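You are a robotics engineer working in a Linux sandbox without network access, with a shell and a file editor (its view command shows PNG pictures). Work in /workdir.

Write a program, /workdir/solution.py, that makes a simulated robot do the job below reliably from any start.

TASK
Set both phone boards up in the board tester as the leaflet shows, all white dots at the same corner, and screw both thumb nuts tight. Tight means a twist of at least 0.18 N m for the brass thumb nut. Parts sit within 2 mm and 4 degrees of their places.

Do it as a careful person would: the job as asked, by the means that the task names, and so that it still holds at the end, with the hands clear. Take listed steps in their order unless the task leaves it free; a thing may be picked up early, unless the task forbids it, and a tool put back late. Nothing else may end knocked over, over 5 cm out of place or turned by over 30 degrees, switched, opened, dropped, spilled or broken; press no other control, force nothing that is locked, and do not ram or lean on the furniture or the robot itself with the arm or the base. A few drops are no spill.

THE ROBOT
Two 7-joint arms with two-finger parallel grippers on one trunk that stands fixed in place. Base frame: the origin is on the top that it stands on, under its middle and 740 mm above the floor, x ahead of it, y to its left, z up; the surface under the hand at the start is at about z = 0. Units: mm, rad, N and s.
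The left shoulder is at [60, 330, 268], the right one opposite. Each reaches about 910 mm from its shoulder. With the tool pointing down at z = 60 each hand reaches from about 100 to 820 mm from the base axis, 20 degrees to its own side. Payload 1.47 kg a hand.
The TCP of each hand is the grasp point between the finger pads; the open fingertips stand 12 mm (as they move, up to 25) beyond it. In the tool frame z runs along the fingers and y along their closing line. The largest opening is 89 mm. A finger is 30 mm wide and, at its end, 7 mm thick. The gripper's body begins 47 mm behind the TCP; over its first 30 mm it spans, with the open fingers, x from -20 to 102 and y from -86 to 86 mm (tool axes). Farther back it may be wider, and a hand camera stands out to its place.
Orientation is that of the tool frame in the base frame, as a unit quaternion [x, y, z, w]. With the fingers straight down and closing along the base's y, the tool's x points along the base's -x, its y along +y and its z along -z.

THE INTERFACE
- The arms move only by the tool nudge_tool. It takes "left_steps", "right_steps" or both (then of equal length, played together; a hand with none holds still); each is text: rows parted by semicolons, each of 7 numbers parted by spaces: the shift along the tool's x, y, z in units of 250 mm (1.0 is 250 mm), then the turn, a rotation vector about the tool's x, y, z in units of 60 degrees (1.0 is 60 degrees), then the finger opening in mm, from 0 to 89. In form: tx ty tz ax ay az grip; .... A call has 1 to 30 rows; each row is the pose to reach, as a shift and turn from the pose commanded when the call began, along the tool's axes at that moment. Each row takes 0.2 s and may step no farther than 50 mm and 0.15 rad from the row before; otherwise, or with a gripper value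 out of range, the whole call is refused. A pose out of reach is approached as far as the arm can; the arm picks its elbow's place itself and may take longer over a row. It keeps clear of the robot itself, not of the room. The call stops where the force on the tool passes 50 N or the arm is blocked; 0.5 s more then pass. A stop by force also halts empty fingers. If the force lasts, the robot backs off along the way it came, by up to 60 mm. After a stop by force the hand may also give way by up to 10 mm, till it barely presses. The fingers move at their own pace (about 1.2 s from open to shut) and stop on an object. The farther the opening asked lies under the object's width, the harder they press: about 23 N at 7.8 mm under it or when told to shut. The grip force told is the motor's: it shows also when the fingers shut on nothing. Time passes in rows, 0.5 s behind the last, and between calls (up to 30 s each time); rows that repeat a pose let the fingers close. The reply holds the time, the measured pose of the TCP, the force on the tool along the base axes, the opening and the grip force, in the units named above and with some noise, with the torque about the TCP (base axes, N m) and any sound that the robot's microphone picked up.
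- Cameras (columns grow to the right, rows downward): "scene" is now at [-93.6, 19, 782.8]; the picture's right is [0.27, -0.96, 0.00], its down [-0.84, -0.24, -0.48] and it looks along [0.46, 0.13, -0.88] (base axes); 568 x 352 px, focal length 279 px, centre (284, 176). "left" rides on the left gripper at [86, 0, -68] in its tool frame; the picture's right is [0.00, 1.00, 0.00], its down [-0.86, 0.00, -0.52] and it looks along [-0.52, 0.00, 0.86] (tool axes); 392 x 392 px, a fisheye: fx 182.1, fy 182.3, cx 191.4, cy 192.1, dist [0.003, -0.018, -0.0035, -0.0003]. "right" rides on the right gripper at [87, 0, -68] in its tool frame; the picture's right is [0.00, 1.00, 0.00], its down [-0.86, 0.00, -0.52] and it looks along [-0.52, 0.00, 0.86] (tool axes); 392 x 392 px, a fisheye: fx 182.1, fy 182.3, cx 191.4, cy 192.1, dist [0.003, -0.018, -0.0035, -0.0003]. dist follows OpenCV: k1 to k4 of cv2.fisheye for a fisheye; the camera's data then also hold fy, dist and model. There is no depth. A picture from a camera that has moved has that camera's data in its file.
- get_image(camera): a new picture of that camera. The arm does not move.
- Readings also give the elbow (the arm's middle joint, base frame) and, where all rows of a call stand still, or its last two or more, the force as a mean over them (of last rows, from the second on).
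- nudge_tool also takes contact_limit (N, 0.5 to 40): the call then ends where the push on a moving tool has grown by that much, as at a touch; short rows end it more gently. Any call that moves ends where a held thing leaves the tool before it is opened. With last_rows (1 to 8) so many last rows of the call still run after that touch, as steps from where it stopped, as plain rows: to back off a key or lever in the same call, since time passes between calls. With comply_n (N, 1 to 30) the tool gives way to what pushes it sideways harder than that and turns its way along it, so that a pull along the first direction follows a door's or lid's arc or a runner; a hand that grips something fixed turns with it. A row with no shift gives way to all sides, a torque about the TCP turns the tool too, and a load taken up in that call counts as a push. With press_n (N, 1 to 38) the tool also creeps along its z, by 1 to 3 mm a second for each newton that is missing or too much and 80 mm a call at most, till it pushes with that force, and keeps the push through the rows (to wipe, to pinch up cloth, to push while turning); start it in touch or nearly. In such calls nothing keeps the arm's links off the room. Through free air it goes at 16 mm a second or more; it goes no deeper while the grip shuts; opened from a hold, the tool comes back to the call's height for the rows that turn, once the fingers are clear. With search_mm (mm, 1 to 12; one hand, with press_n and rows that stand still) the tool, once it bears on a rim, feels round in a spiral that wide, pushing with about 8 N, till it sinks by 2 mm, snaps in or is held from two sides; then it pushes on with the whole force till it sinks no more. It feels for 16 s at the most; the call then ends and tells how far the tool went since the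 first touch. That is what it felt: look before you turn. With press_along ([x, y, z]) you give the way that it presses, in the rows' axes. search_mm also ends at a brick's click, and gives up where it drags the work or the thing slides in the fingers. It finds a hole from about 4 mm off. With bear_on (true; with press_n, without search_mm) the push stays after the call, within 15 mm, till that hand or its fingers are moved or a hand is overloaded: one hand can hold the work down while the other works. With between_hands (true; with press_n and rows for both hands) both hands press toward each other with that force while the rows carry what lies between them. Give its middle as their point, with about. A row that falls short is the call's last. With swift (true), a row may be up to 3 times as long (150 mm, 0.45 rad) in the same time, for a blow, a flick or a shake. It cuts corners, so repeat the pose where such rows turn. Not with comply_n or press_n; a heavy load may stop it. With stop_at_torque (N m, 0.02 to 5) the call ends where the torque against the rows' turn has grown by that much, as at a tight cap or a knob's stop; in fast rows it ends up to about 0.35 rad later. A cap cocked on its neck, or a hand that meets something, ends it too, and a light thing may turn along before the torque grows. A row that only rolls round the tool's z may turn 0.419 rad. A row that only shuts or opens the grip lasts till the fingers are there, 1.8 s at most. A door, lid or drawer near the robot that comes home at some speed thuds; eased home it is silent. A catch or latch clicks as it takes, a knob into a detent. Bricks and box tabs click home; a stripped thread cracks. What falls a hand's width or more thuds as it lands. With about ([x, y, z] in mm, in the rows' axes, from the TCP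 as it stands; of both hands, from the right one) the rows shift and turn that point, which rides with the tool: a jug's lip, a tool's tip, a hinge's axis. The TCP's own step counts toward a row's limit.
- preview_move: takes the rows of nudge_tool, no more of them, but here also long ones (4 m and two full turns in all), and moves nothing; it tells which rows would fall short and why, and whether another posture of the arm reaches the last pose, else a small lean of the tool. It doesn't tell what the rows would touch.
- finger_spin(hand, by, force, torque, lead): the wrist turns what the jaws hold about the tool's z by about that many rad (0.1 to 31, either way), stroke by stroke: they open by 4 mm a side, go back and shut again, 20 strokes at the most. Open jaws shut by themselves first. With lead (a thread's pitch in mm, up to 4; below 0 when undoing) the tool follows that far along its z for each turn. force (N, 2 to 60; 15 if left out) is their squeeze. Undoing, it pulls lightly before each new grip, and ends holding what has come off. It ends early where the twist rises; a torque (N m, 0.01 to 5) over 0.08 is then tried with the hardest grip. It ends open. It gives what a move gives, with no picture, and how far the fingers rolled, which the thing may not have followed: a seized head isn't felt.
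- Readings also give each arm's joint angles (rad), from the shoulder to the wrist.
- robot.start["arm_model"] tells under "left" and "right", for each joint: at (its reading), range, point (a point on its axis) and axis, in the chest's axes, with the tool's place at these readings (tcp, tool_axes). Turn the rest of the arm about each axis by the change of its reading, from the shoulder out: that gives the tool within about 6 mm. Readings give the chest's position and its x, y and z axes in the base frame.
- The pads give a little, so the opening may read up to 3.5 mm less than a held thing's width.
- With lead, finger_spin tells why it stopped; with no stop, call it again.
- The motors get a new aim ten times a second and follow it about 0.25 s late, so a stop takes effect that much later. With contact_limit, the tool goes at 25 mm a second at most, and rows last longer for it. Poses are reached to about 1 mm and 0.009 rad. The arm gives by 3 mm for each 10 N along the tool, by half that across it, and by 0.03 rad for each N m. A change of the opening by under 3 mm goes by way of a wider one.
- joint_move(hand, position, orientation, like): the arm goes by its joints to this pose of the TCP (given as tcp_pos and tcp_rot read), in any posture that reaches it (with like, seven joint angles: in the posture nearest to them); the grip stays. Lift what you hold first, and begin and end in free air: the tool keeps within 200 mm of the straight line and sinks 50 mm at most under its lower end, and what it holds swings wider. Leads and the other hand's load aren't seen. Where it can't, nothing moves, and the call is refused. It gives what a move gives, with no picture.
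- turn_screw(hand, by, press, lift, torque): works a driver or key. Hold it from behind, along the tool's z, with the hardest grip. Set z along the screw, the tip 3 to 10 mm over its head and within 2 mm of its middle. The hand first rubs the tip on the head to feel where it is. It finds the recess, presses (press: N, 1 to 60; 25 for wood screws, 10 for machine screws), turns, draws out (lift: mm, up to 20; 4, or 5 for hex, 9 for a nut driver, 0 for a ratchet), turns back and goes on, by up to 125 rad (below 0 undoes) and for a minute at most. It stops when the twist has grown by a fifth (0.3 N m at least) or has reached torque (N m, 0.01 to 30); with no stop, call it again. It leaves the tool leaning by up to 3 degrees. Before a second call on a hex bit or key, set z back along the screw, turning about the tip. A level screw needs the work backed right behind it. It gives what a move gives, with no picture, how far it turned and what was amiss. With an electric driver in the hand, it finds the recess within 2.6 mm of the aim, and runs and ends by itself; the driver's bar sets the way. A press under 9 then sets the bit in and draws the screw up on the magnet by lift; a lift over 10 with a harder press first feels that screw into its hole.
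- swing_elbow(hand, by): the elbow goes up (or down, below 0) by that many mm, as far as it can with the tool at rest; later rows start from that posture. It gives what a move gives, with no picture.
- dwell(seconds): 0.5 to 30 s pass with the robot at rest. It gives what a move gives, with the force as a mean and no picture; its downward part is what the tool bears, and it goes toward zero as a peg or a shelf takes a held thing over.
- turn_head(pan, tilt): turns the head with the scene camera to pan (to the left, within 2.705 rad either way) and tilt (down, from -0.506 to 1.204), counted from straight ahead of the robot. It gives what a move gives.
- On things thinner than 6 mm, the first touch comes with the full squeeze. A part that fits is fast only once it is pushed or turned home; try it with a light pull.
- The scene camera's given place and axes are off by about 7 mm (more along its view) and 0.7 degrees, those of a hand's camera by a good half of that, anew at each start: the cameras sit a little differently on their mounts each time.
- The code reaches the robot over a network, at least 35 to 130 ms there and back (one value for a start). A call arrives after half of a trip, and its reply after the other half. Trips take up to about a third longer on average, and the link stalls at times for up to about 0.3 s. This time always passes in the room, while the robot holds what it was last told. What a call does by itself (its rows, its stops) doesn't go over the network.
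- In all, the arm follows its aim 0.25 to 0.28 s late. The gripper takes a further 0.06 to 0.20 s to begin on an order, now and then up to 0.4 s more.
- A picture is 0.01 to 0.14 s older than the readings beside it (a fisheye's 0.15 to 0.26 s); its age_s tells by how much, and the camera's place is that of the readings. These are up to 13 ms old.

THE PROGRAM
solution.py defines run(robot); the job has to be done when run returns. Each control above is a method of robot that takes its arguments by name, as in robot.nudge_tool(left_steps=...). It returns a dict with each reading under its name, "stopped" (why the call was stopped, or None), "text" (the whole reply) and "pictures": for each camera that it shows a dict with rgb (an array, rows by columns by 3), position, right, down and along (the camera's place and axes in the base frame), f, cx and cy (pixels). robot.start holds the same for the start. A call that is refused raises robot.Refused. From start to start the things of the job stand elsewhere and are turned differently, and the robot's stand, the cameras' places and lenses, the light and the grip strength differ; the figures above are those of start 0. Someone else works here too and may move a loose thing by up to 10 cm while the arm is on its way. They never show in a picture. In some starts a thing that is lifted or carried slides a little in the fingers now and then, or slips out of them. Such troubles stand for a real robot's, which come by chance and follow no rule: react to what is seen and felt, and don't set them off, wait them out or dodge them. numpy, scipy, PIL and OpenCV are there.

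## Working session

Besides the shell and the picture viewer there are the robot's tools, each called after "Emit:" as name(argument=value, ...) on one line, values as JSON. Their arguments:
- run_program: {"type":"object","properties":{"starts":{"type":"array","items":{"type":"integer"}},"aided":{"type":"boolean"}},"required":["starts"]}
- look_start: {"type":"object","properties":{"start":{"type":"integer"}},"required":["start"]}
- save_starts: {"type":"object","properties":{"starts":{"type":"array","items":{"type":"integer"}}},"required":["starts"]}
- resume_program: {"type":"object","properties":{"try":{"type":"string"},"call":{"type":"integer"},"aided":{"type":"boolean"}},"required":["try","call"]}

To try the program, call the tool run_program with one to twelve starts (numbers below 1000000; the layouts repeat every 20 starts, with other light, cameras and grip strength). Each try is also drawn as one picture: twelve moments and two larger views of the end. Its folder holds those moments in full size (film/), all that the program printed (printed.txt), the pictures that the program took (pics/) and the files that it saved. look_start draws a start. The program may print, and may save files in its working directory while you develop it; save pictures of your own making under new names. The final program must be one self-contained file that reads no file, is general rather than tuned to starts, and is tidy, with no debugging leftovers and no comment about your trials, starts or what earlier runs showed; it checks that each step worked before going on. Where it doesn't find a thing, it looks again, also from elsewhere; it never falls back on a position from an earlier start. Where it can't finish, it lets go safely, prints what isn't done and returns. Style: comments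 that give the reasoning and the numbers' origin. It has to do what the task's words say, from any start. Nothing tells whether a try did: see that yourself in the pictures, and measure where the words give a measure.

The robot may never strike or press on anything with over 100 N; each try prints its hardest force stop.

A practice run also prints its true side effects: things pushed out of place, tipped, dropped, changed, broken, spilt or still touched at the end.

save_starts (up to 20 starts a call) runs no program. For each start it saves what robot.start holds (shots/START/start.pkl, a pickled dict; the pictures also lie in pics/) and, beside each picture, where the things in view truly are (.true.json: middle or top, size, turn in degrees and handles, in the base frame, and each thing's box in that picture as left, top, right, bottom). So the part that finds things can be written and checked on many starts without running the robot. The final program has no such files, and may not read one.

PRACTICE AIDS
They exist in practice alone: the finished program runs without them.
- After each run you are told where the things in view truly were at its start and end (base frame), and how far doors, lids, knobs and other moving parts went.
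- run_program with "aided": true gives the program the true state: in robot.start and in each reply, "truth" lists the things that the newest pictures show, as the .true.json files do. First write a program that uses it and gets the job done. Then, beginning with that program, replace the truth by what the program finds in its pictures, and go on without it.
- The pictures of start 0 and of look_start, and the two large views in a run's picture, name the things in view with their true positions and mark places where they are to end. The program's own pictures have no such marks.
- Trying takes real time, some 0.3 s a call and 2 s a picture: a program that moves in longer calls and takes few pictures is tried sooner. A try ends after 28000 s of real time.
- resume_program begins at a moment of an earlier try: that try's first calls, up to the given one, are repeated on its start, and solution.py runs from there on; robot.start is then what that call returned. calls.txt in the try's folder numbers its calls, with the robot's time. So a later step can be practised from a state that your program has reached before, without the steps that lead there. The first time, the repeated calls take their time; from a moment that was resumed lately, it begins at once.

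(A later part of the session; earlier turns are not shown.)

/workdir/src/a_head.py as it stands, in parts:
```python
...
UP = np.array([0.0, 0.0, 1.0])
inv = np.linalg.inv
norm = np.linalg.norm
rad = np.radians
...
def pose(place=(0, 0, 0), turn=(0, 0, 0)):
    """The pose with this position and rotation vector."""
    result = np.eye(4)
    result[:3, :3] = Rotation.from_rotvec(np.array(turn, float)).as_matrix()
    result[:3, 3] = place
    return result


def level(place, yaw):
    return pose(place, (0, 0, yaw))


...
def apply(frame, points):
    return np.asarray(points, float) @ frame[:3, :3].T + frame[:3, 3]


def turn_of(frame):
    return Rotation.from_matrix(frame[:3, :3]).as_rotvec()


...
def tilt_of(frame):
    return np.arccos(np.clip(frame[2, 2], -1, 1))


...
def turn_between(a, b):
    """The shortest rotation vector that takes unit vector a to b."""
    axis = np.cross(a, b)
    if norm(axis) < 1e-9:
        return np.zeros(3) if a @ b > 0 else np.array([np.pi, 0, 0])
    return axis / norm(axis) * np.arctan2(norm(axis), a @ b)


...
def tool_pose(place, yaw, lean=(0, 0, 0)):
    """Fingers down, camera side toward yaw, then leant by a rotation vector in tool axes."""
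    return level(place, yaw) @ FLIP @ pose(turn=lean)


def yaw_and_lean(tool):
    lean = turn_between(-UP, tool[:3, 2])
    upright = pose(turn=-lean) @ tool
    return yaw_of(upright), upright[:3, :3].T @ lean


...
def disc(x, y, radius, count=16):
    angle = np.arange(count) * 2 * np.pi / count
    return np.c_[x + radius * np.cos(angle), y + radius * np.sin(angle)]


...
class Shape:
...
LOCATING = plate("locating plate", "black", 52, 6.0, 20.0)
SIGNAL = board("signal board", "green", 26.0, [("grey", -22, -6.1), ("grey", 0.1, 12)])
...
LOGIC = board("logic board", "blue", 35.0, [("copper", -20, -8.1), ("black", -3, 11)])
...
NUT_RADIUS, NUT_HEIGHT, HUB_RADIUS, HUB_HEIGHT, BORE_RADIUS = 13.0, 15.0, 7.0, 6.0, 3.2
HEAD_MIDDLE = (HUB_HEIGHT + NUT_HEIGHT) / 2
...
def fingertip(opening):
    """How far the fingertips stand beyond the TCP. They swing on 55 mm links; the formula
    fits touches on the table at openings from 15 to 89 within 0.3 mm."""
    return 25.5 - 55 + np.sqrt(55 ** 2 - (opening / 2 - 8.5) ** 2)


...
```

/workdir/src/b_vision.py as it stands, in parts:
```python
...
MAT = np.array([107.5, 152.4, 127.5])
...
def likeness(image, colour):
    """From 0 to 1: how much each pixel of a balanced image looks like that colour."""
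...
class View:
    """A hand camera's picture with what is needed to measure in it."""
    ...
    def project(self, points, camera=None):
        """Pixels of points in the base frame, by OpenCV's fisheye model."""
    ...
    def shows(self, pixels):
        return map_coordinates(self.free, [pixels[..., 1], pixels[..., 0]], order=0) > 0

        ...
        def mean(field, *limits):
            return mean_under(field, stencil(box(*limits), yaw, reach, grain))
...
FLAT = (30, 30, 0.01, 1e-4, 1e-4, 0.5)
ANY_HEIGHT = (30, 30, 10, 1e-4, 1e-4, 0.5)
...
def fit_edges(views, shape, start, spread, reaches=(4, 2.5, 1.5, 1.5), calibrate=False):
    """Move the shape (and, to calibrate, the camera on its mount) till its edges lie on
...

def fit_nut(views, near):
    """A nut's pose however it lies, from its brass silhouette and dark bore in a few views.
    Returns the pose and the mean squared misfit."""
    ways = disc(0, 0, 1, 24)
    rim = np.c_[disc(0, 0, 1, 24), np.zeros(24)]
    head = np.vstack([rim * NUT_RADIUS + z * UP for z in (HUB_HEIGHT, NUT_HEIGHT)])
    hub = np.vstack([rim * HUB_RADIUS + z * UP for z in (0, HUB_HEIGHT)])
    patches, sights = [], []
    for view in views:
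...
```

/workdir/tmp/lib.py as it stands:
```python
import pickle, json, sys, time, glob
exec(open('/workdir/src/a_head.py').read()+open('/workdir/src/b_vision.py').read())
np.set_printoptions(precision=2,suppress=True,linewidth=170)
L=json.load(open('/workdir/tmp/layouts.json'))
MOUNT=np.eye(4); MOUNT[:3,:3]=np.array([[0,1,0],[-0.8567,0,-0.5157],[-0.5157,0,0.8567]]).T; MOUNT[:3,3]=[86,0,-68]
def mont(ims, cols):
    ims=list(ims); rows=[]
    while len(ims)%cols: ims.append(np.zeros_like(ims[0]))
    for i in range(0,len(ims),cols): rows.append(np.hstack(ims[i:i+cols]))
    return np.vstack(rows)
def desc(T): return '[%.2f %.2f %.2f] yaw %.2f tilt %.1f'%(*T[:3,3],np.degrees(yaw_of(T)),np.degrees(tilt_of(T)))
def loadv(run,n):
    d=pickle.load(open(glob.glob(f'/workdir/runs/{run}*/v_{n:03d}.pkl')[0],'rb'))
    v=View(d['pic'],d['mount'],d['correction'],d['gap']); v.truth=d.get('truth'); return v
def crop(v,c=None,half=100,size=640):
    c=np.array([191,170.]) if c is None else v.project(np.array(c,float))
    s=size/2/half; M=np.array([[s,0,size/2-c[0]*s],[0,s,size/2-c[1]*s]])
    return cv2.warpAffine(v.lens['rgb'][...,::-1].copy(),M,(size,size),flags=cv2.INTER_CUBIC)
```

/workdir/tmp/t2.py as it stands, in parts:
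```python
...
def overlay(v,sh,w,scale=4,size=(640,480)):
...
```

View /workdir/tmp/a.png

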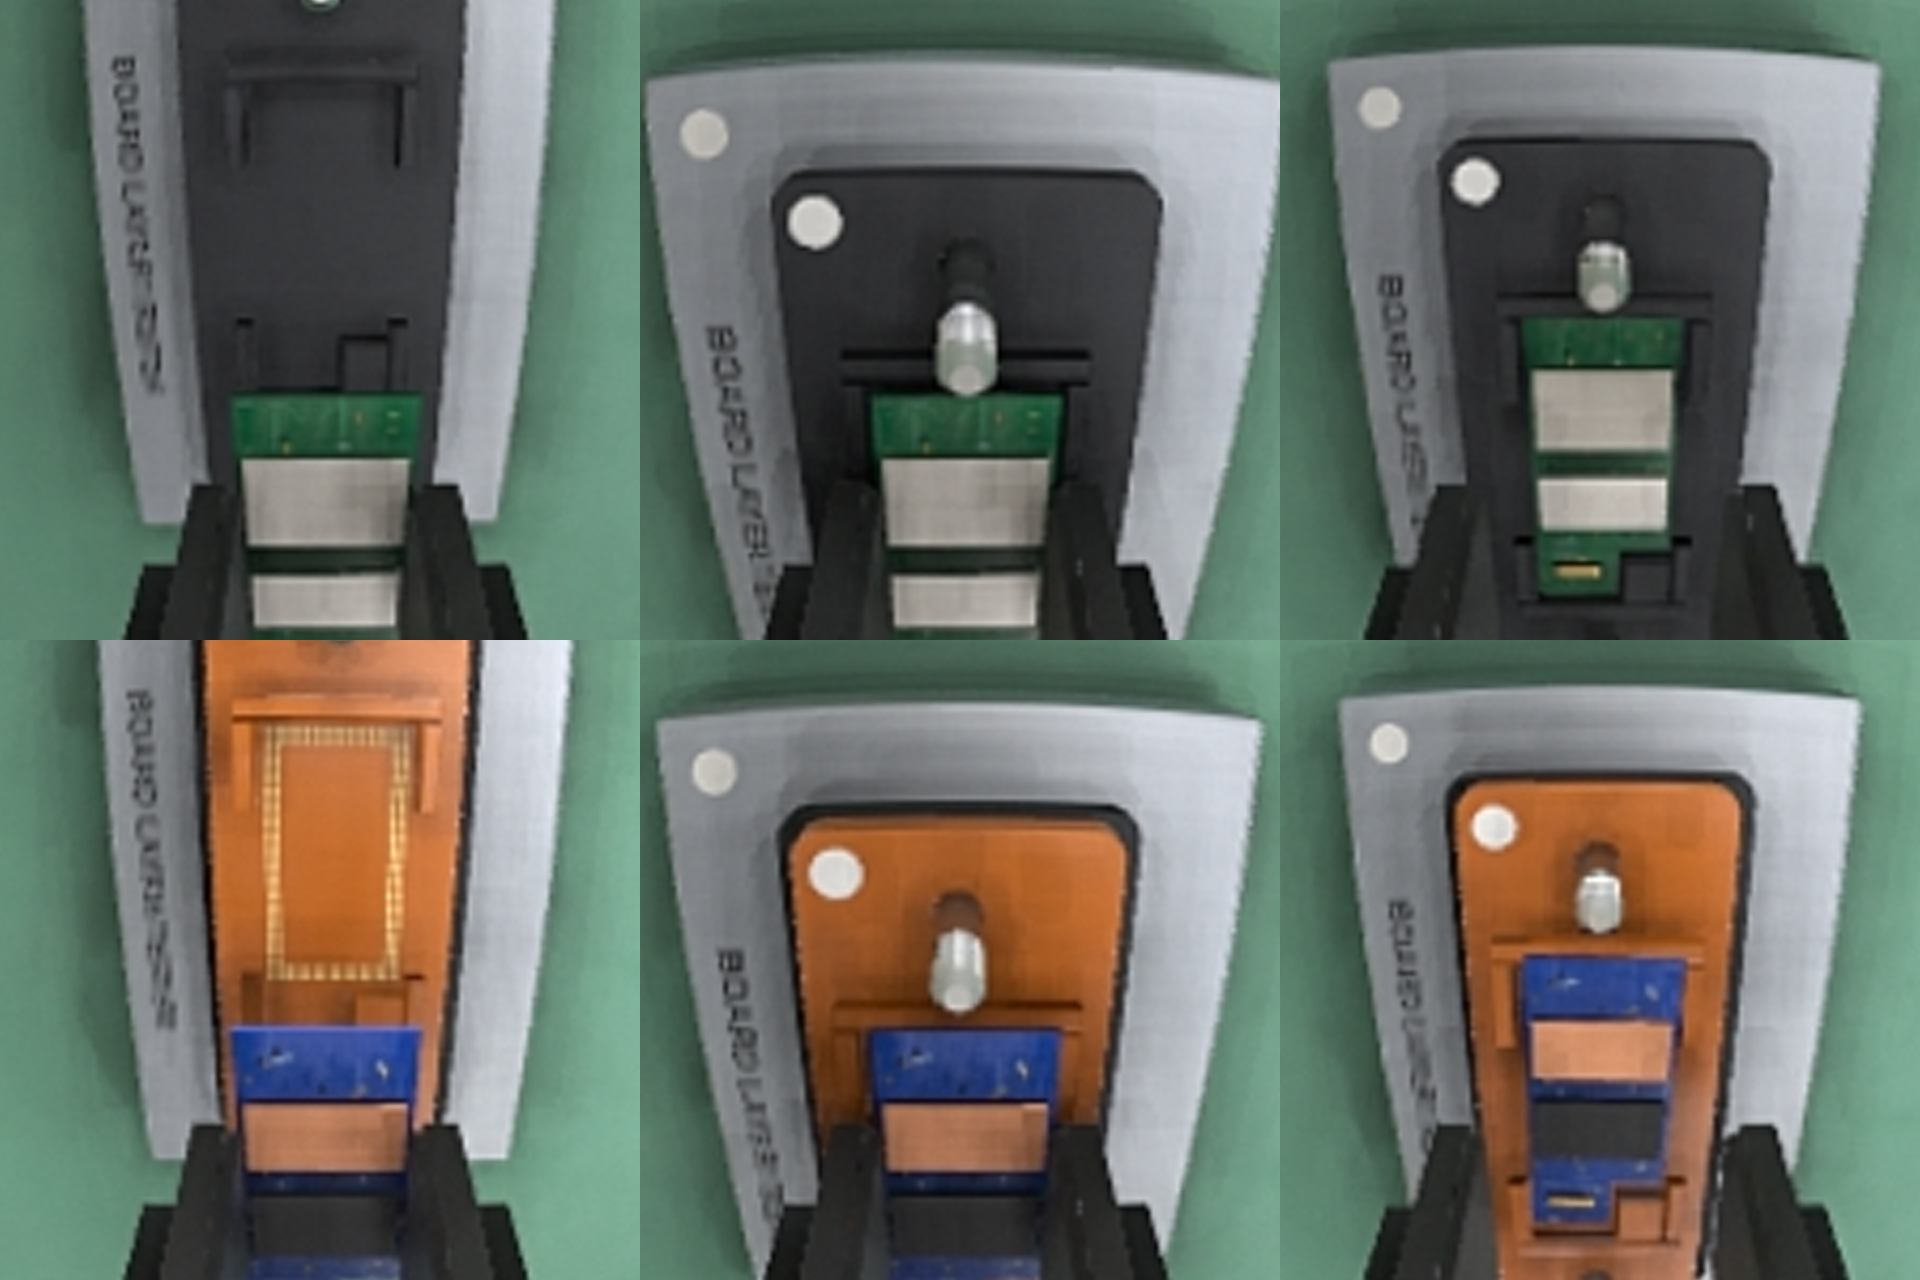

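```bash
cd /workdir; cat > tmp/t7.py <<'E'
from lib import *
from t2 import overlay
import lib
def variants(sh):
    yield 'thin',sh
    yield 'far',Shape(sh.name,sh.colour,sh.outline,sh.top,sh.edges,sh.patches,sh.seat,thin=False)
    e=sh.edges.copy(); e[:,5]=0
    yield 'top',Shape(sh.name,sh.colour,sh.outline,sh.top,e,sh.patches,sh.seat,thin=False)
ims=[]
for sh,pre,w0,tool,looks in ((SIGNAL,12,level((489.3,-82.9,17),rad(-100.85)),None,(13,14,15)),(LOGIC,24,level((418.65,-69.1,17),rad(-101)),None,(25,26,27))):
    for name,m in variants(sh):
        v=loadv('010',pre); f=fit_edges([v],m,w0,ANY_HEIGHT); print(name,'pre',desc(f.where),f.quality,f.count)
        # held from the logged grasp
        miss={12:((0.59,0.09,-0.4),(0.22,-0.27,0.3)),24:((-0.35,0.48,0.18),(0.15,-0.18,0))}[pre]
        old={12:level((489.31,-82.89,16.99),rad(-100.85)),24:level((418.65,-69.08,16.91),rad(-101.03))}[pre]
        t=old@tool_pose((0,0,-2),np.pi)@pose((0,0,-fingertip(26)))
        t=pose(t[:3,3]+miss[0],rad(miss[1]))@pose(turn=turn_of(t))
        held=inv(t)@f.where
        for n in looks:
            v=loadv('010',n); e=v.tool@held
            tr=[x for x in v.truth if sh.name in x['name']][0]['centre']
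            for sp in ((5,2,2,.005,.02,.02),(5,2,.05,.005,.005,.02)):
                g=fit_edges([v],m,e,sp); print('   ',n,desc(inv(e)@g.where),'q %.2f n %d'%(g.quality,g.count),g.where[:2,3],tr)
            if n==looks[0]: ims.append(overlay(v,m,g.where))
for name,m in variants(SIGNAL):
    for n in (16,17):
        v=loadv('010',n); s=fit_edges([v],LOCATING,level((255.8,22.7,20),rad(84.8)),FLAT).where
        g=fit_edges([v],m,s@pose((0,0,6)),FLAT); print(name,n,desc(s),desc(inv(s)@g.where),g.quality)
cv2.imwrite('tmp/a.png',mont(ims,3))
E
python3 tmp/t7.py
```

```text
thin pre [489.29 -82.89 17.01] yaw -100.88 tilt 0.0 0.9805825242718447 101
    13 [0.95 0.39 -0.46] yaw -0.02 tilt 0.9 q 0.79 n 67 [258.77  58.81] [258.0, 59.0, 79.0]
    13 [0.56 0.38 -0.00] yaw -0.04 tilt 1.2 q 0.76 n 65 [258.74  58.42] [258.0, 59.0, 79.0]
    14 [0.96 0.40 -0.39] yaw 0.09 tilt 0.2 q 0.75 n 64 [256.09  22.41] [256.0, 22.0, 36.0]
    14 [0.65 0.40 -0.00] yaw 0.07 tilt 0.1 q 0.75 n 64 [256.07  22.09] [256.0, 22.0, 36.0]
    15 [1.24 0.44 -0.55] yaw 0.13 tilt 0.3 q 0.74 n 63 [255.98  23.29] [255.0, 23.0, 33.0]
    15 [0.79 0.43 -0.00] yaw 0.11 tilt 0.1 q 0.74 n 63 [255.95  22.84] [255.0, 23.0, 33.0]
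far pre [489.30 -82.83 17.06] yaw -100.87 tilt 0.0 0.9805825242718447 101
    13 [1.10 0.39 -0.62] yaw -0.03 tilt 0.9 q 1.00 n 49 [258.78  58.91] [258.0, 59.0, 79.0]
    13 [0.51 0.38 -0.00] yaw -0.06 tilt 1.1 q 1.00 n 49 [258.73  58.32] [258.0, 59.0, 79.0]
    14 [1.12 0.40 -0.56] yaw 0.07 tilt 0.2 q 0.98 n 48 [256.1   22.51] [256.0, 22.0, 36.0]
    14 [0.59 0.40 -0.00] yaw 0.03 tilt 0.1 q 0.98 n 48 [256.06  21.98] [256.0, 22.0, 36.0]
    15 [1.02 0.44 -0.44] yaw 0.09 tilt 0.4 q 1.00 n 49 [255.96  23.02] [255.0, 23.0, 33.0]
    15 [0.61 0.43 -0.00] yaw 0.08 tilt 0.1 q 1.00 n 49 [255.93  22.61] [255.0, 23.0, 33.0]
top pre [489.30 -82.83 17.06] yaw -100.87 tilt 0.0 0.9805825242718447 101
    13 [-1.76 0.11 2.39] yaw 0.35 tilt 2.1 q 0.95 n 81 [258.79  56.03] [258.0, 59.0, 79.0]
    13 [0.36 0.39 0.00] yaw -0.07 tilt 0.4 q 1.00 n 85 [258.71  58.17] [258.0, 59.0, 79.0]
    14 [-0.25 0.39 0.86] yaw -0.00 tilt 0.1 q 0.95 n 81 [256.    21.12] [256.0, 22.0, 36.0]
    14 [0.53 0.40 0.00] yaw 0.03 tilt 0.4 q 0.91 n 77 [256.06  21.92] [256.0, 22.0, 36.0]
    15 [0.19 0.42 0.42] yaw 0.08 tilt 0.3 q 0.98 n 83 [255.89  22.19] [255.0, 23.0, 33.0]
    15 [0.55 0.43 0.00] yaw 0.08 tilt 0.4 q 0.96 n 82 [255.92  22.55] [255.0, 23.0, 33.0]
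thin pre [418.65 -69.08 16.91] yaw -101.03 tilt 0.0 1.0 107
    25 [0.32 -0.62 -0.59] yaw -0.38 tilt 1.1 q 0.80 n 71 [261.05  58.78] [260.0, 58.0, 78.0]
    25 [-0.21 -0.64 -0.00] yaw -0.41 tilt 1.4 q 0.78 n 69 [261.01  58.25] [260.0, 58.0, 78.0]
    26 [-0.07 -0.60 -0.17] yaw -0.10 tilt 1.5 q 0.92 n 82 [256.29  21.16] [256.0, 21.0, 46.0]
    26 [-0.21 -0.60 -0.00] yaw -0.10 tilt 1.6 q 0.94 n 84 [256.28  21.01] [256.0, 21.0, 46.0]
    27 [0.41 -0.59 -0.62] yaw -0.33 tilt 1.0 q 0.98 n 87 [254.86  21.19] [254.0, 20.0, 42.0]
    27 [-0.11 -0.61 -0.00] yaw -0.33 tilt 1.4 q 0.98 n 87 [254.83  20.65] [254.0, 20.0, 42.0]
far pre [418.65 -69.04 16.92] yaw -101.02 tilt 0.0 0.9906542056074766 106
    25 [0.87 -0.62 -1.08] yaw -0.38 tilt 1.0 q 1.00 n 53 [261.09  59.29] [260.0, 58.0, 78.0]
    25 [-0.14 -0.63 -0.00] yaw -0.43 tilt 1.5 q 0.98 n 52 [261.01  58.29] [260.0, 58.0, 78.0]
    26 [0.28 -0.61 -0.45] yaw -0.14 tilt 1.5 q 0.96 n 51 [256.32  21.47] [256.0, 21.0, 46.0]
    26 [-0.14 -0.62 -0.00] yaw -0.14 tilt 1.6 q 0.96 n 51 [256.29  21.05] [256.0, 21.0, 46.0]
    27 [0.67 -0.59 -0.83] yaw -0.34 tilt 0.9 q 0.98 n 52 [254.87  21.42] [254.0, 20.0, 42.0]
    27 [-0.10 -0.61 -0.00] yaw -0.35 tilt 1.3 q 0.98 n 52 [254.83  20.63] [254.0, 20.0, 42.0]
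top pre [418.65 -69.04 16.92] yaw -101.02 tilt 0.0 0.9906542056074766 106
    25 [-6.46 -1.39 6.80] yaw 0.69 tilt 4.6 q 0.98 n 84 [261.15  51.9 ] [260.0, 58.0, 78.0]
    25 [-0.39 -0.64 -0.00] yaw -0.40 tilt 0.4 q 0.84 n 75 [260.99  58.03] [260.0, 58.0, 78.0]
    26 [-0.96 -0.65 0.73] yaw -0.19 tilt 0.7 q 0.93 n 83 [256.25  20.21] [256.0, 21.0, 46.0]
    26 [-0.28 -0.64 0.01] yaw -0.22 tilt 0.0 q 0.88 n 78 [256.31  20.9 ] [256.0, 21.0, 46.0]
    27 [-0.66 -0.62 0.38] yaw -0.35 tilt 0.6 q 0.98 n 87 [254.79  20.06] [254.0, 20.0, 42.0]
    27 [-0.30 -0.61 0.00] yaw -0.36 tilt 0.2 q 0.96 n 85 [254.81  20.43] [254.0, 20.0, 42.0]
thin 16 [255.75 22.77 20.00] yaw 84.92 tilt 0.0 [0.43 -0.11 6.00] yaw 0.17 tilt 0.0 0.9029126213592233
thin 17 [255.78 22.61 20.00] yaw 84.82 tilt 0.0 [-0.04 0.06 6.00] yaw 0.05 tilt 0.0 1.0
far 16 [255.75 22.77 20.00] yaw 84.92 tilt 0.0 [0.07 -0.12 6.00] yaw 0.24 tilt 0.0 0.9701492537313433
far 17 [255.78 22.61 20.00] yaw 84.82 tilt 0.0 [-0.19 0.06 6.00] yaw 0.06 tilt 0.0 1.0
top 16 [255.75 22.77 20.00] yaw 84.92 tilt 0.0 [-0.03 -0.11 6.00] yaw 0.23 tilt 0.0 0.9805825242718447
top 17 [255.78 22.61 20.00] yaw 84.82 tilt 0.0 [-0.17 0.06 6.00] yaw 0.05 tilt 0.0 1.0
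```

View /workdir/tmp/a.png

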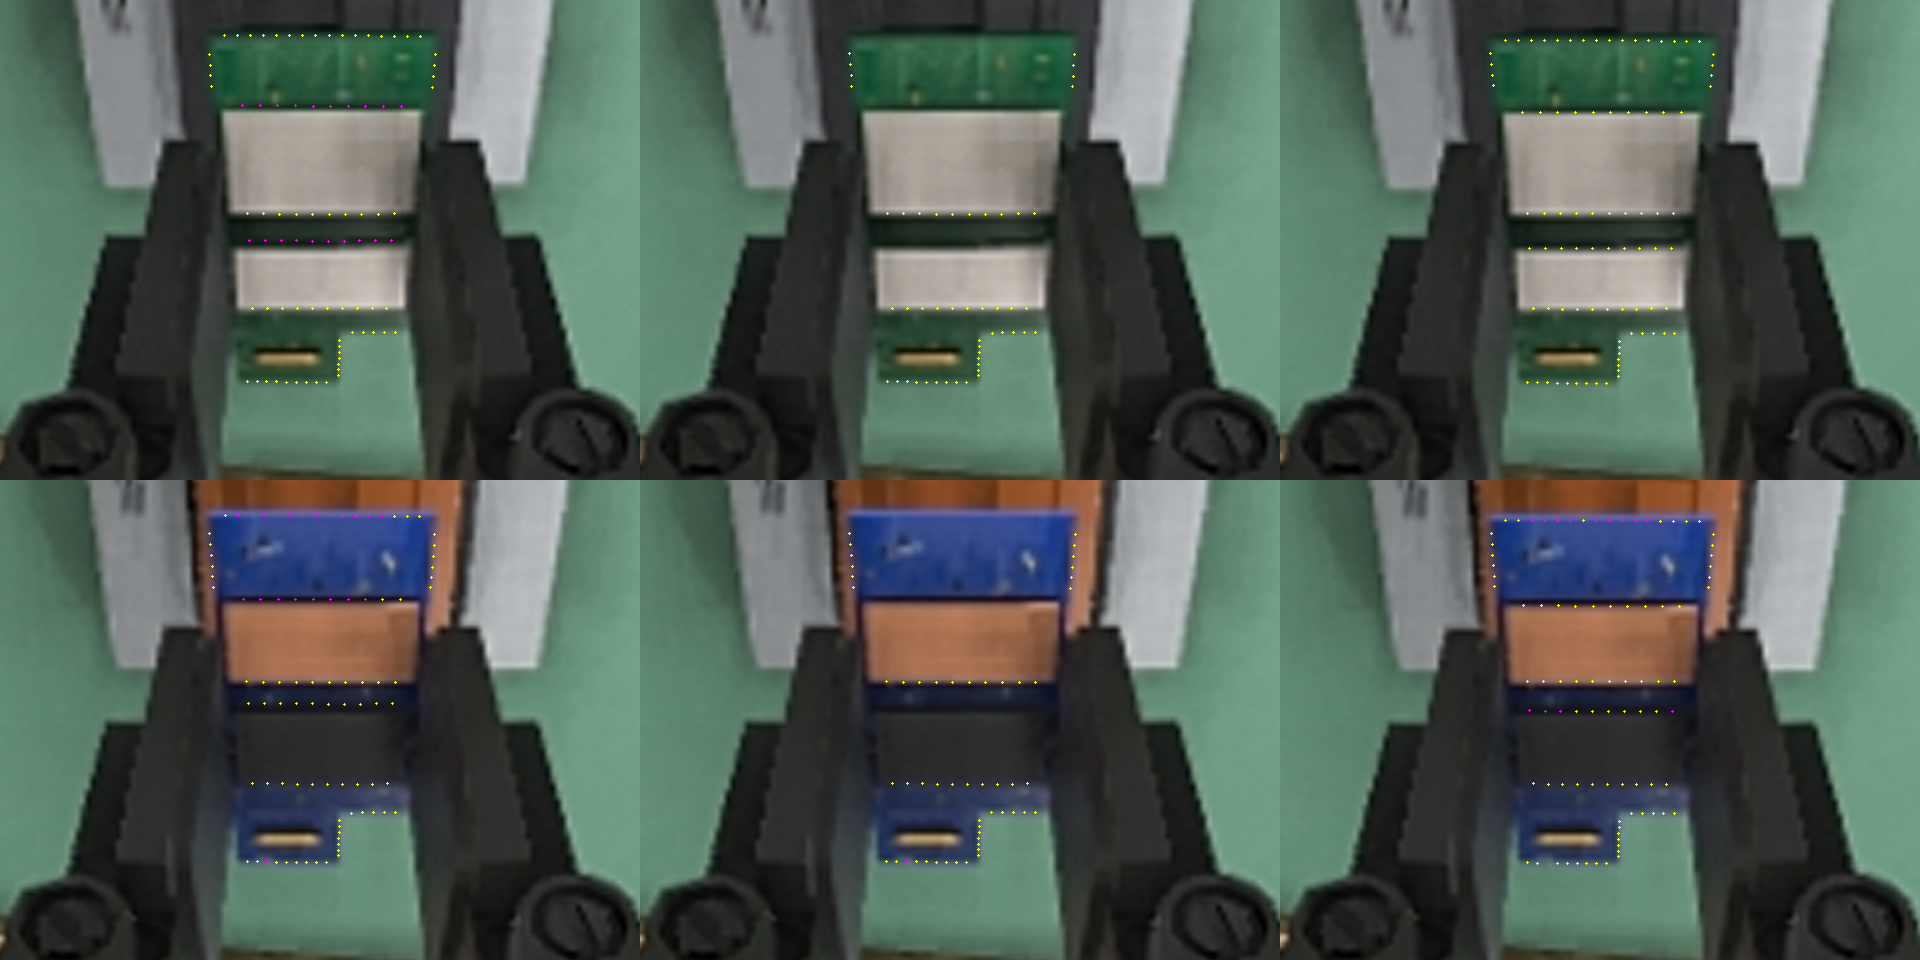

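```bash
cd /workdir; cat > tmp/t8.py <<'E'
from lib import *
def load(run,name):
    d=pickle.load(open(f'runs/{run}/v_{name}.pkl','rb')); return View(d['pic'],MOUNT,np.eye(4),89),d
def draw(v,w,half=30,size=300):
    c=v.project(apply(w,[0,0,9.])); s=size/2/half
    M=np.array([[s,0,size/2-c[0]*s],[0,s,size/2-c[1]*s]])
    im=cv2.warpAffine(v.image.clip(0,255).astype(np.uint8)[...,::-1].copy(),M,(size,size),flags=cv2.INTER_CUBIC)
    for r,z,col in ((13,15,(255,0,255)),(13,6,(255,255,0)),(7,0,(0,0,255)),(3.2,15,(255,0,255))):
        p=v.project(apply(w,np.c_[disc(0,0,r,32),np.full(32,z)]))@M[:,:2].T+M[:,2]
        cv2.polylines(im,[np.round(p).astype(np.int32)],True,col,1)
    return im
if __name__=='__main__':
  ims=[]
  for run,lay,n in (('006_start17','17','nut0'),('006_start17','17','nut1'),('006_start5','5','nut1')):
    vs=[load(run,f'{n}_{k}')[0] for k in range(5)]
    print(run,n,[k for k in L[lay].items() if 'nut' in k[0]])
    for v in vs: print('   cam',v.camera[:3,3],'yaw %.0f'%np.degrees(yaw_and_lean(v.tool)[0]))
    ts=[np.array(t[:3]) for k,t in L[lay].items() if 'nut' in k]
    near=min(ts,key=lambda t:norm(t[:2]-np.mean([v.camera[:2,3] for v in vs],0)))
    for sel in ((0,1,2,3,4),(0,1),(0,2),(0,3),(1,2),(0,1,2)):
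        t0=time.time(); w,m=fit_nut([vs[i] for i in sel],near+(3,-3,0)); print(sel,'head',apply(w,[0,0,10.5]),'axis',w[:3,2],'tilt %.0f'%np.degrees(tilt_of(w)),'misfit %.4f'%m,'%.1f s'%(time.time()-t0))
        if len(sel)==5: ims+=[draw(v,w) for v in vs]
  cv2.imwrite('tmp/a.png',mont(ims,5))
E
python3 tmp/t8.py; python3 - <<'E'
import json,numpy as np
L=json.load(open('/workdir/tmp/layouts.json'))
print(L['0'])
E
```

```text
006_start17 nut0 [('nut0', [388.0, -151.0, 12.0, 118.0]), ('nut1', [405.0, -82.0, 12.0, -87.0])]
   cam [ 387.9 -164.3  145.9] yaw -90
   cam [ 387.4 -259.1  118.8] yaw -90
   cam [ 292.  -152.5  126. ] yaw -180
   cam [370.4 -47.2 118. ] yaw 100
   cam [ 326.2 -226.2  126.4] yaw -130
(0, 1, 2, 3, 4) head [ 388.03 -153.43   12.47] axis [-0.06 -0.81  0.59] tilt 54 misfit 0.0415 1.6 s
(0, 1) head [ 387.86 -153.33   12.53] axis [-0.06 -0.85  0.52] tilt 59 misfit 0.0334 0.8 s
(0, 2) head [ 388.39 -153.8    12.05] axis [-0.05 -0.87  0.48] tilt 61 misfit 0.0332 0.7 s
(0, 3) head [ 388.07 -153.62   11.57] axis [-0.11 -0.82  0.56] tilt 56 misfit 0.0385 0.6 s
(1, 2) head [ 387.53 -153.87   13.37] axis [ 0.07 -0.81  0.59] tilt 54 misfit 0.0374 0.5 s
(0, 1, 2) head [ 387.92 -153.69   13.  ] axis [-0.05 -0.87  0.5 ] tilt 60 misfit 0.0368 0.9 s
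006_start17 nut1 [('nut0', [388.0, -151.0, 12.0, 118.0]), ('nut1', [405.0, -82.0, 12.0, -87.0])]
   cam [406.5 -94.5 146.8] yaw -90
   cam [ 406.6 -188.3  117.3] yaw -90
   cam [308.6 -82.2 126.6] yaw -180
   cam [386.5  23.4 118.4] yaw 100
   cam [ 343.3 -156.1  127.3] yaw -130
(0, 1, 2, 3, 4) head [406.97 -82.54  12.18] axis [ 0.88 -0.09  0.47] tilt 62 misfit 0.0530 1.6 s
(0, 1) head [407.31 -83.2   13.42] axis [ 0.92 -0.01  0.4 ] tilt 67 misfit 0.0407 0.6 s
(0, 2) head [407.47 -82.96  11.36] axis [ 0.86 -0.09  0.5 ] tilt 60 misfit 0.0445 0.6 s
(0, 3) head [407.13 -83.56  10.94] axis [ 0.9  -0.15  0.41] tilt 66 misfit 0.0396 0.6 s
(1, 2) head [406.94 -81.76  12.76] axis [0.84 0.01 0.54] tilt 57 misfit 0.0518 0.5 s
(0, 1, 2) head [407.17 -82.66  12.37] axis [ 0.86 -0.01  0.5 ] tilt 60 misfit 0.0500 0.8 s
006_start5 nut1 [('nut0', [205.0, -55.0, 8.0, -102.0]), ('nut1', [533.0, -56.0, 13.0, 108.0])]
   cam [531.4 -66.6 145.9] yaw -90
   cam [ 532.8 -161.   117.3] yaw -90
   cam [436.3 -56.6 126.5] yaw 180
   cam [515.7  50.8 119.7] yaw 100
   cam [ 470.3 -130.9  127.2] yaw -130
(0, 1, 2, 3, 4) head [536.96 -55.46  12.09] axis [-0.44 -0.79 -0.43] tilt 116 misfit 0.1241 1.3 s
(0, 1) head [540.47 -53.18  13.12] axis [0.96 0.23 0.14] tilt 82 misfit 0.0194 0.6 s
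(0, 2) head [540.47 -54.47   8.77] axis [0.94 0.27 0.23] tilt 77 misfit 0.0735 0.7 s
(0, 3) head [533.75 -56.11  12.69] axis [-0.48 -0.88 -0.03] tilt 92 misfit 0.1139 0.6 s
(1, 2) head [537.3  -56.86  12.61] axis [-0.43 -0.68 -0.59] tilt 126 misfit 0.0894 0.6 s
(0, 1, 2) head [540.43 -53.71  11.97] axis [0.94 0.27 0.19] tilt 79 misfit 0.0711 0.9 s
{'tester base': [256.0, 22.0, 29.0, 85.0], 'locating plate': [370.0, 289.0, 22.0, -103.0], 'signal board': [489.0, -83.0, 19.0, -101.0], 'pin plate': [453.0, 270.0, 22.0, -103.0], 'logic board': [418.0, -69.0, 19.0, -101.0], 'pressure plate': [287.0, 308.0, 21.0, -103.0], 'nut0': [241.0, -213.0, 8.0, -54.0], 'nut1': [493.0, -173.0, 17.0, -91.0], 'board rest': [448.0, -103.0, 9.0, -101.0], 'plate rest': [370.0, 289.0, 9.0, -103.0], 'board tester leaflet': [659.0, 14.0, 133.0, -88.0]}
```

View /workdir/tmp/a.png

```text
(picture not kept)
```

```bash
cd /workdir; cat > tmp/t9.py <<'E'
from lib import *
from t8 import load
ims=[];ms=[]
for run,n,c in (('006_start17','nut0',(388,-153,12)),('006_start17','nut1',(406,-82,12)),('006_start5','nut1',(536,-55,13))):
    for k in range(5):
        v=load(run,f'{n}_{k}')[0]
        p=np.round(v.project(np.array(c,float))).astype(int)
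        sub=v.image[p[1]-30:p[1]+30,p[0]-30:p[0]+30]
        b=likeness(sub,'brass')
        t=sub.sum(-1); bl=sub[...,2]/t
        y=np.clip((0.215-bl)/0.07+0.5,0,1)
        ims.append(cv2.resize(np.hstack([(b*255).astype(np.uint8),(y*255).astype(np.uint8),(sub.mean(-1)*1.5).clip(0,255).astype(np.uint8)]),None,fx=2,fy=2))
        if k==2: print((sub[30,8:52:2]/t[30,8:52:2,None]).round(2).T, (t[30,8:52:2]/MAT.sum()).round(2))
cv2.imwrite('tmp/a.png',mont(ims,5))
E
python3 tmp/t9.py
```

```text
[[0.28 0.28 0.28 0.3  0.39 0.46 0.46 0.53 0.5  0.47 0.48 0.51 0.44 0.53 0.5  0.5  0.52 0.51 0.43 0.41 0.41 0.41]
 [0.39 0.39 0.39 0.39 0.4  0.4  0.4  0.42 0.41 0.4  0.41 0.41 0.38 0.4  0.38 0.38 0.37 0.37 0.34 0.34 0.34 0.34]
 [0.33 0.33 0.33 0.31 0.21 0.14 0.14 0.05 0.09 0.13 0.11 0.08 0.17 0.06 0.11 0.12 0.1  0.12 0.22 0.25 0.25 0.25]] [0.87 0.79 0.73 0.7  0.57 0.55 0.55 0.34 0.41 0.6  0.58 0.64 1.25 0.76 0.81 0.76 0.65 0.57 0.71 0.84 0.88 0.92]
[[0.28 0.28 0.3  0.41 0.52 0.47 0.5  0.51 0.49 0.5  0.5  0.49 0.45 0.48 0.51 0.48 0.52 0.45 0.45 0.33 0.28 0.28]
 [0.39 0.4  0.39 0.39 0.39 0.37 0.38 0.38 0.38 0.38 0.38 0.38 0.37 0.38 0.39 0.38 0.39 0.37 0.38 0.39 0.39 0.39]
 [0.33 0.33 0.31 0.2  0.09 0.16 0.11 0.11 0.13 0.12 0.11 0.12 0.18 0.15 0.1  0.14 0.09 0.18 0.17 0.28 0.33 0.33]] [0.78 0.7  0.67 0.63 0.66 1.21 1.04 1.07 1.24 1.16 1.13 1.19 1.49 1.27 0.98 1.09 0.83 1.16 0.74 0.62 0.65 0.69]
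[[0.28 0.3  0.45 0.54 0.56 0.63 0.61 0.58 0.58 0.58 0.57 0.57 0.6  0.53 0.47 0.5  0.48 0.41 0.32 0.28 0.28 0.28]
 [0.4  0.39 0.42 0.41 0.39 0.37 0.37 0.38 0.39 0.38 0.38 0.38 0.4  0.4  0.38 0.38 0.39 0.38 0.39 0.4  0.4  0.39]
 [0.32 0.31 0.13 0.05 0.05 0.   0.02 0.04 0.03 0.04 0.05 0.04 0.   0.07 0.14 0.12 0.13 0.21 0.29 0.32 0.33 0.33]] [0.65 0.63 0.34 0.32 0.3  0.22 0.24 0.3  0.35 0.38 0.4  0.41 0.37 0.64 1.06 0.93 0.82 0.85 0.7  0.7  0.81 0.86]
```

View /workdir/tmp/a.png

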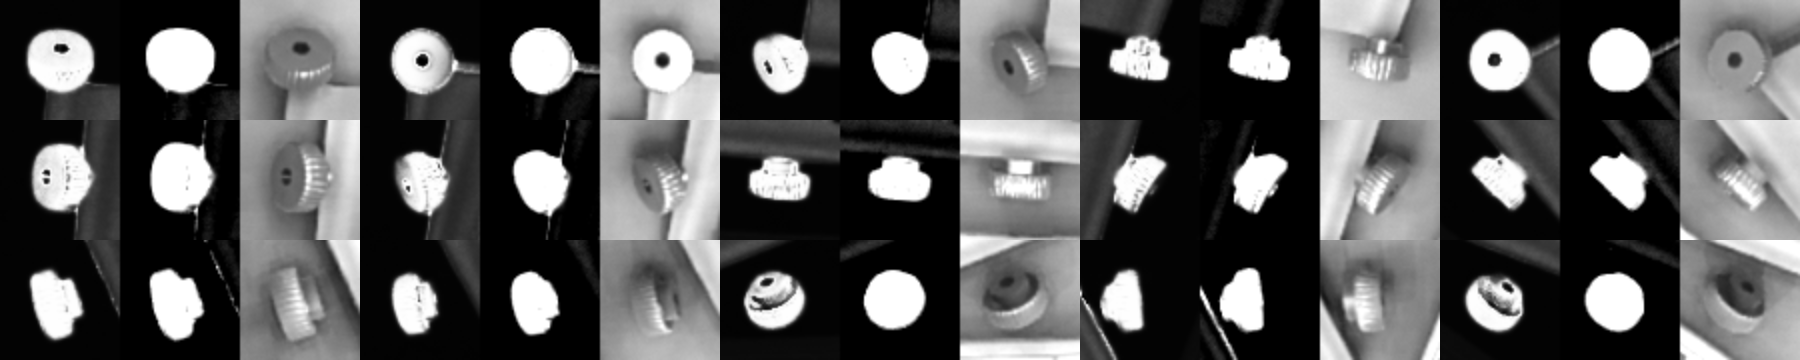

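```bash
cd /workdir; python3 - <<'E'
s=open('src/b_vision.py').read()
i=s.index('def fit_nut')
s=s[:i]+'''def nut_patch(view, near):
    """The pixels round a nut near this point, with how surely each shows brass and how
    surely the bore. Lit or shaded, brass has a blue share under 0.16; wood has 0.25."""
    share = view.image / (view.image.sum(-1, keepdims=True) + 1e-3)
    brass = np.clip((0.23 - share[..., 2]) / 0.07, 0, 1) * (share[..., 1] > 0.34) * view.free
    size = 15 * view.lens["f"] / norm(view.camera[:3, 3] - near)
    bright = view.image.mean(-1)
    kernel = cv2.getStructuringElement(cv2.MORPH_ELLIPSE, (int(0.6 * size) | 1,) * 2)
    dip = 1 - bright / (cv2.morphologyEx(bright, cv2.MORPH_CLOSE, kernel) + 1)
    grid = np.mgrid[:brass.shape[0], :brass.shape[1]][::-1].reshape(2, -1).T
    middle = view.project(near)
    for _ in range(4):      # slide onto the middle of the brass
        close = grid[norm(grid - middle, axis=1) < 1.2 * size]
        weight = brass[close[:, 1], close[:, 0]] + 1e-6
        middle = weight @ close / weight.sum() if len(close) else middle
    pixels = grid[(norm(grid - middle, axis=1) < 1.3 * size) & (grid.sum(1) % 2 == 0)]
    pixels = pixels[view.shows(pixels)]
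    brass, dip = (field[pixels[:, 1], pixels[:, 0]] for field in (brass, dip))
    return middle, pixels, brass, brass * np.clip(3 * dip - 0.4, 0, 1)


def fit_nut(views, near):
    """A nut's pose however it lies, from its silhouette and its bore in a few views.
    Returns the pose and the mean squared misfit."""
    ways = disc(0, 0, 1, 24)
    rim = np.c_[ways, np.zeros(24)]
    head = np.vstack([rim * NUT_RADIUS + z * UP for z in (HUB_HEIGHT, NUT_HEIGHT)])
    hub = np.vstack([rim * HUB_RADIUS + z * UP for z in (0, HUB_HEIGHT)])
    patches = [nut_patch(view, near) for view in views]
    if min(len(patch[1]) for patch in patches) < 50:
        return level(near, 0), 1.0
    centre = least_squares(lambda point: np.concatenate(
        [view.project(point) - patch[0] for view, patch in zip(views, patches)]), near).x
    reaches = [patch[1] @ ways.T for patch in patches]

    def placed(x, axis):
        return (pose(centre + x[:3], turn_between(UP, axis)) @ pose(turn=(*x[3:], 0))
                @ pose(-9.7 * UP))     # the middle of its bulk is 9.7 above its foot

    def misfit(x, axis):
        where = placed(x, axis)
        rows = []
        for view, reach, (_, _, brass, dark) in zip(views, reaches, patches):
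            def inside(points):
                limits = (view.project(apply(where, points)) @ ways.T).max(0)
                return 0.5 - 0.5 * np.tanh((reach - limits).max(1))
            from_above = apply(inv(where), view.camera[:3, 3])[2] > HEAD_MIDDLE
            rows += [np.maximum(inside(head), inside(hub)) - brass,
                     inside(rim * BORE_RADIUS + NUT_HEIGHT * from_above * UP) - dark]
        return np.concatenate(rows)

    axes = [-UP] + [np.array([*(way * np.sin(tilt)), np.cos(tilt)])
                    for tilt in rad((30, 60, 90, 120)) for way in disc(0, 0, 1, 12)]
    axes.sort(key=lambda axis: norm(misfit(np.zeros(5), axis)))
    results = [(least_squares(misfit, np.zeros(5), args=(axis,), x_scale=(1, 1, 1, 0.1, 0.1),
                              max_nfev=15), axis) for axis in [UP] + axes[:5]]
    best, axis = min(results, key=lambda item: item[0].cost)
    return placed(best.x, axis), float(np.mean(best.fun ** 2))
'''
open('src/b_vision.py','w').write(s)
E
python3 tmp/t8.py | grep -v cam
```

```text
006_start17 nut0 [('nut0', [388.0, -151.0, 12.0, 118.0]), ('nut1', [405.0, -82.0, 12.0, -87.0])]
(0, 1, 2, 3, 4) head [ 388.01 -153.73   12.35] axis [-0.06 -0.8   0.6 ] tilt 53 misfit 0.0255 1.5 s
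(0, 1) head [ 387.94 -153.63   12.16] axis [-0.14 -0.83  0.54] tilt 57 misfit 0.0207 0.5 s
(0, 2) head [ 388.48 -154.     11.52] axis [-0.05 -0.86  0.51] tilt 59 misfit 0.0166 0.5 s
(0, 3) head [ 388.07 -153.99   12.07] axis [-0.12 -0.79  0.6 ] tilt 53 misfit 0.0267 0.6 s
(1, 2) head [ 387.59 -154.02   13.  ] axis [ 0.03 -0.79  0.61] tilt 52 misfit 0.0222 0.4 s
(0, 1, 2) head [ 387.97 -153.87   12.51] axis [-0.05 -0.85  0.53] tilt 58 misfit 0.0210 0.7 s
006_start17 nut1 [('nut0', [388.0, -151.0, 12.0, 118.0]), ('nut1', [405.0, -82.0, 12.0, -87.0])]
(0, 1, 2, 3, 4) head [407.42 -82.7   11.98] axis [ 0.87 -0.07  0.49] tilt 61 misfit 0.0274 1.1 s
(0, 1) head [407.62 -83.32  13.09] axis [0.88 0.   0.47] tilt 62 misfit 0.0261 0.5 s
(0, 2) head [407.62 -83.14  11.93] axis [ 0.84 -0.1   0.53] tilt 58 misfit 0.0274 0.6 s
(0, 3) head [407.42 -83.74  10.16] axis [ 0.87 -0.18  0.46] tilt 63 misfit 0.0249 0.5 s
(1, 2) head [407.5  -82.09  12.45] axis [0.83 0.01 0.55] tilt 56 misfit 0.0261 0.4 s
(0, 1, 2) head [407.48 -82.88  12.46] axis [ 0.85 -0.01  0.53] tilt 58 misfit 0.0282 0.8 s
006_start5 nut1 [('nut0', [205.0, -55.0, 8.0, -102.0]), ('nut1', [533.0, -56.0, 13.0, 108.0])]
(0, 1, 2, 3, 4) head [537.93 -55.7   11.74] axis [ 0.91  0.39 -0.11] tilt 97 misfit 0.0723 1.3 s
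(0, 1) head [540.58 -53.21  12.35] axis [0.96 0.25 0.15] tilt 82 misfit 0.0140 0.6 s
(0, 2) head [540.51 -56.6    6.77] axis [ 0.97  0.24 -0.  ] tilt 90 misfit 0.0407 0.6 s
(0, 3) head [533.81 -55.97  12.32] axis [-0.49 -0.87 -0.02] tilt 91 misfit 0.0773 0.5 s
(1, 2) head [536.48 -57.48  11.32] axis [-0.97 -0.19 -0.11] tilt 96 misfit 0.0509 0.6 s
(0, 1, 2) head [540.39 -53.85  10.36] axis [0.94 0.27 0.19] tilt 79 misfit 0.0466 0.9 s
```

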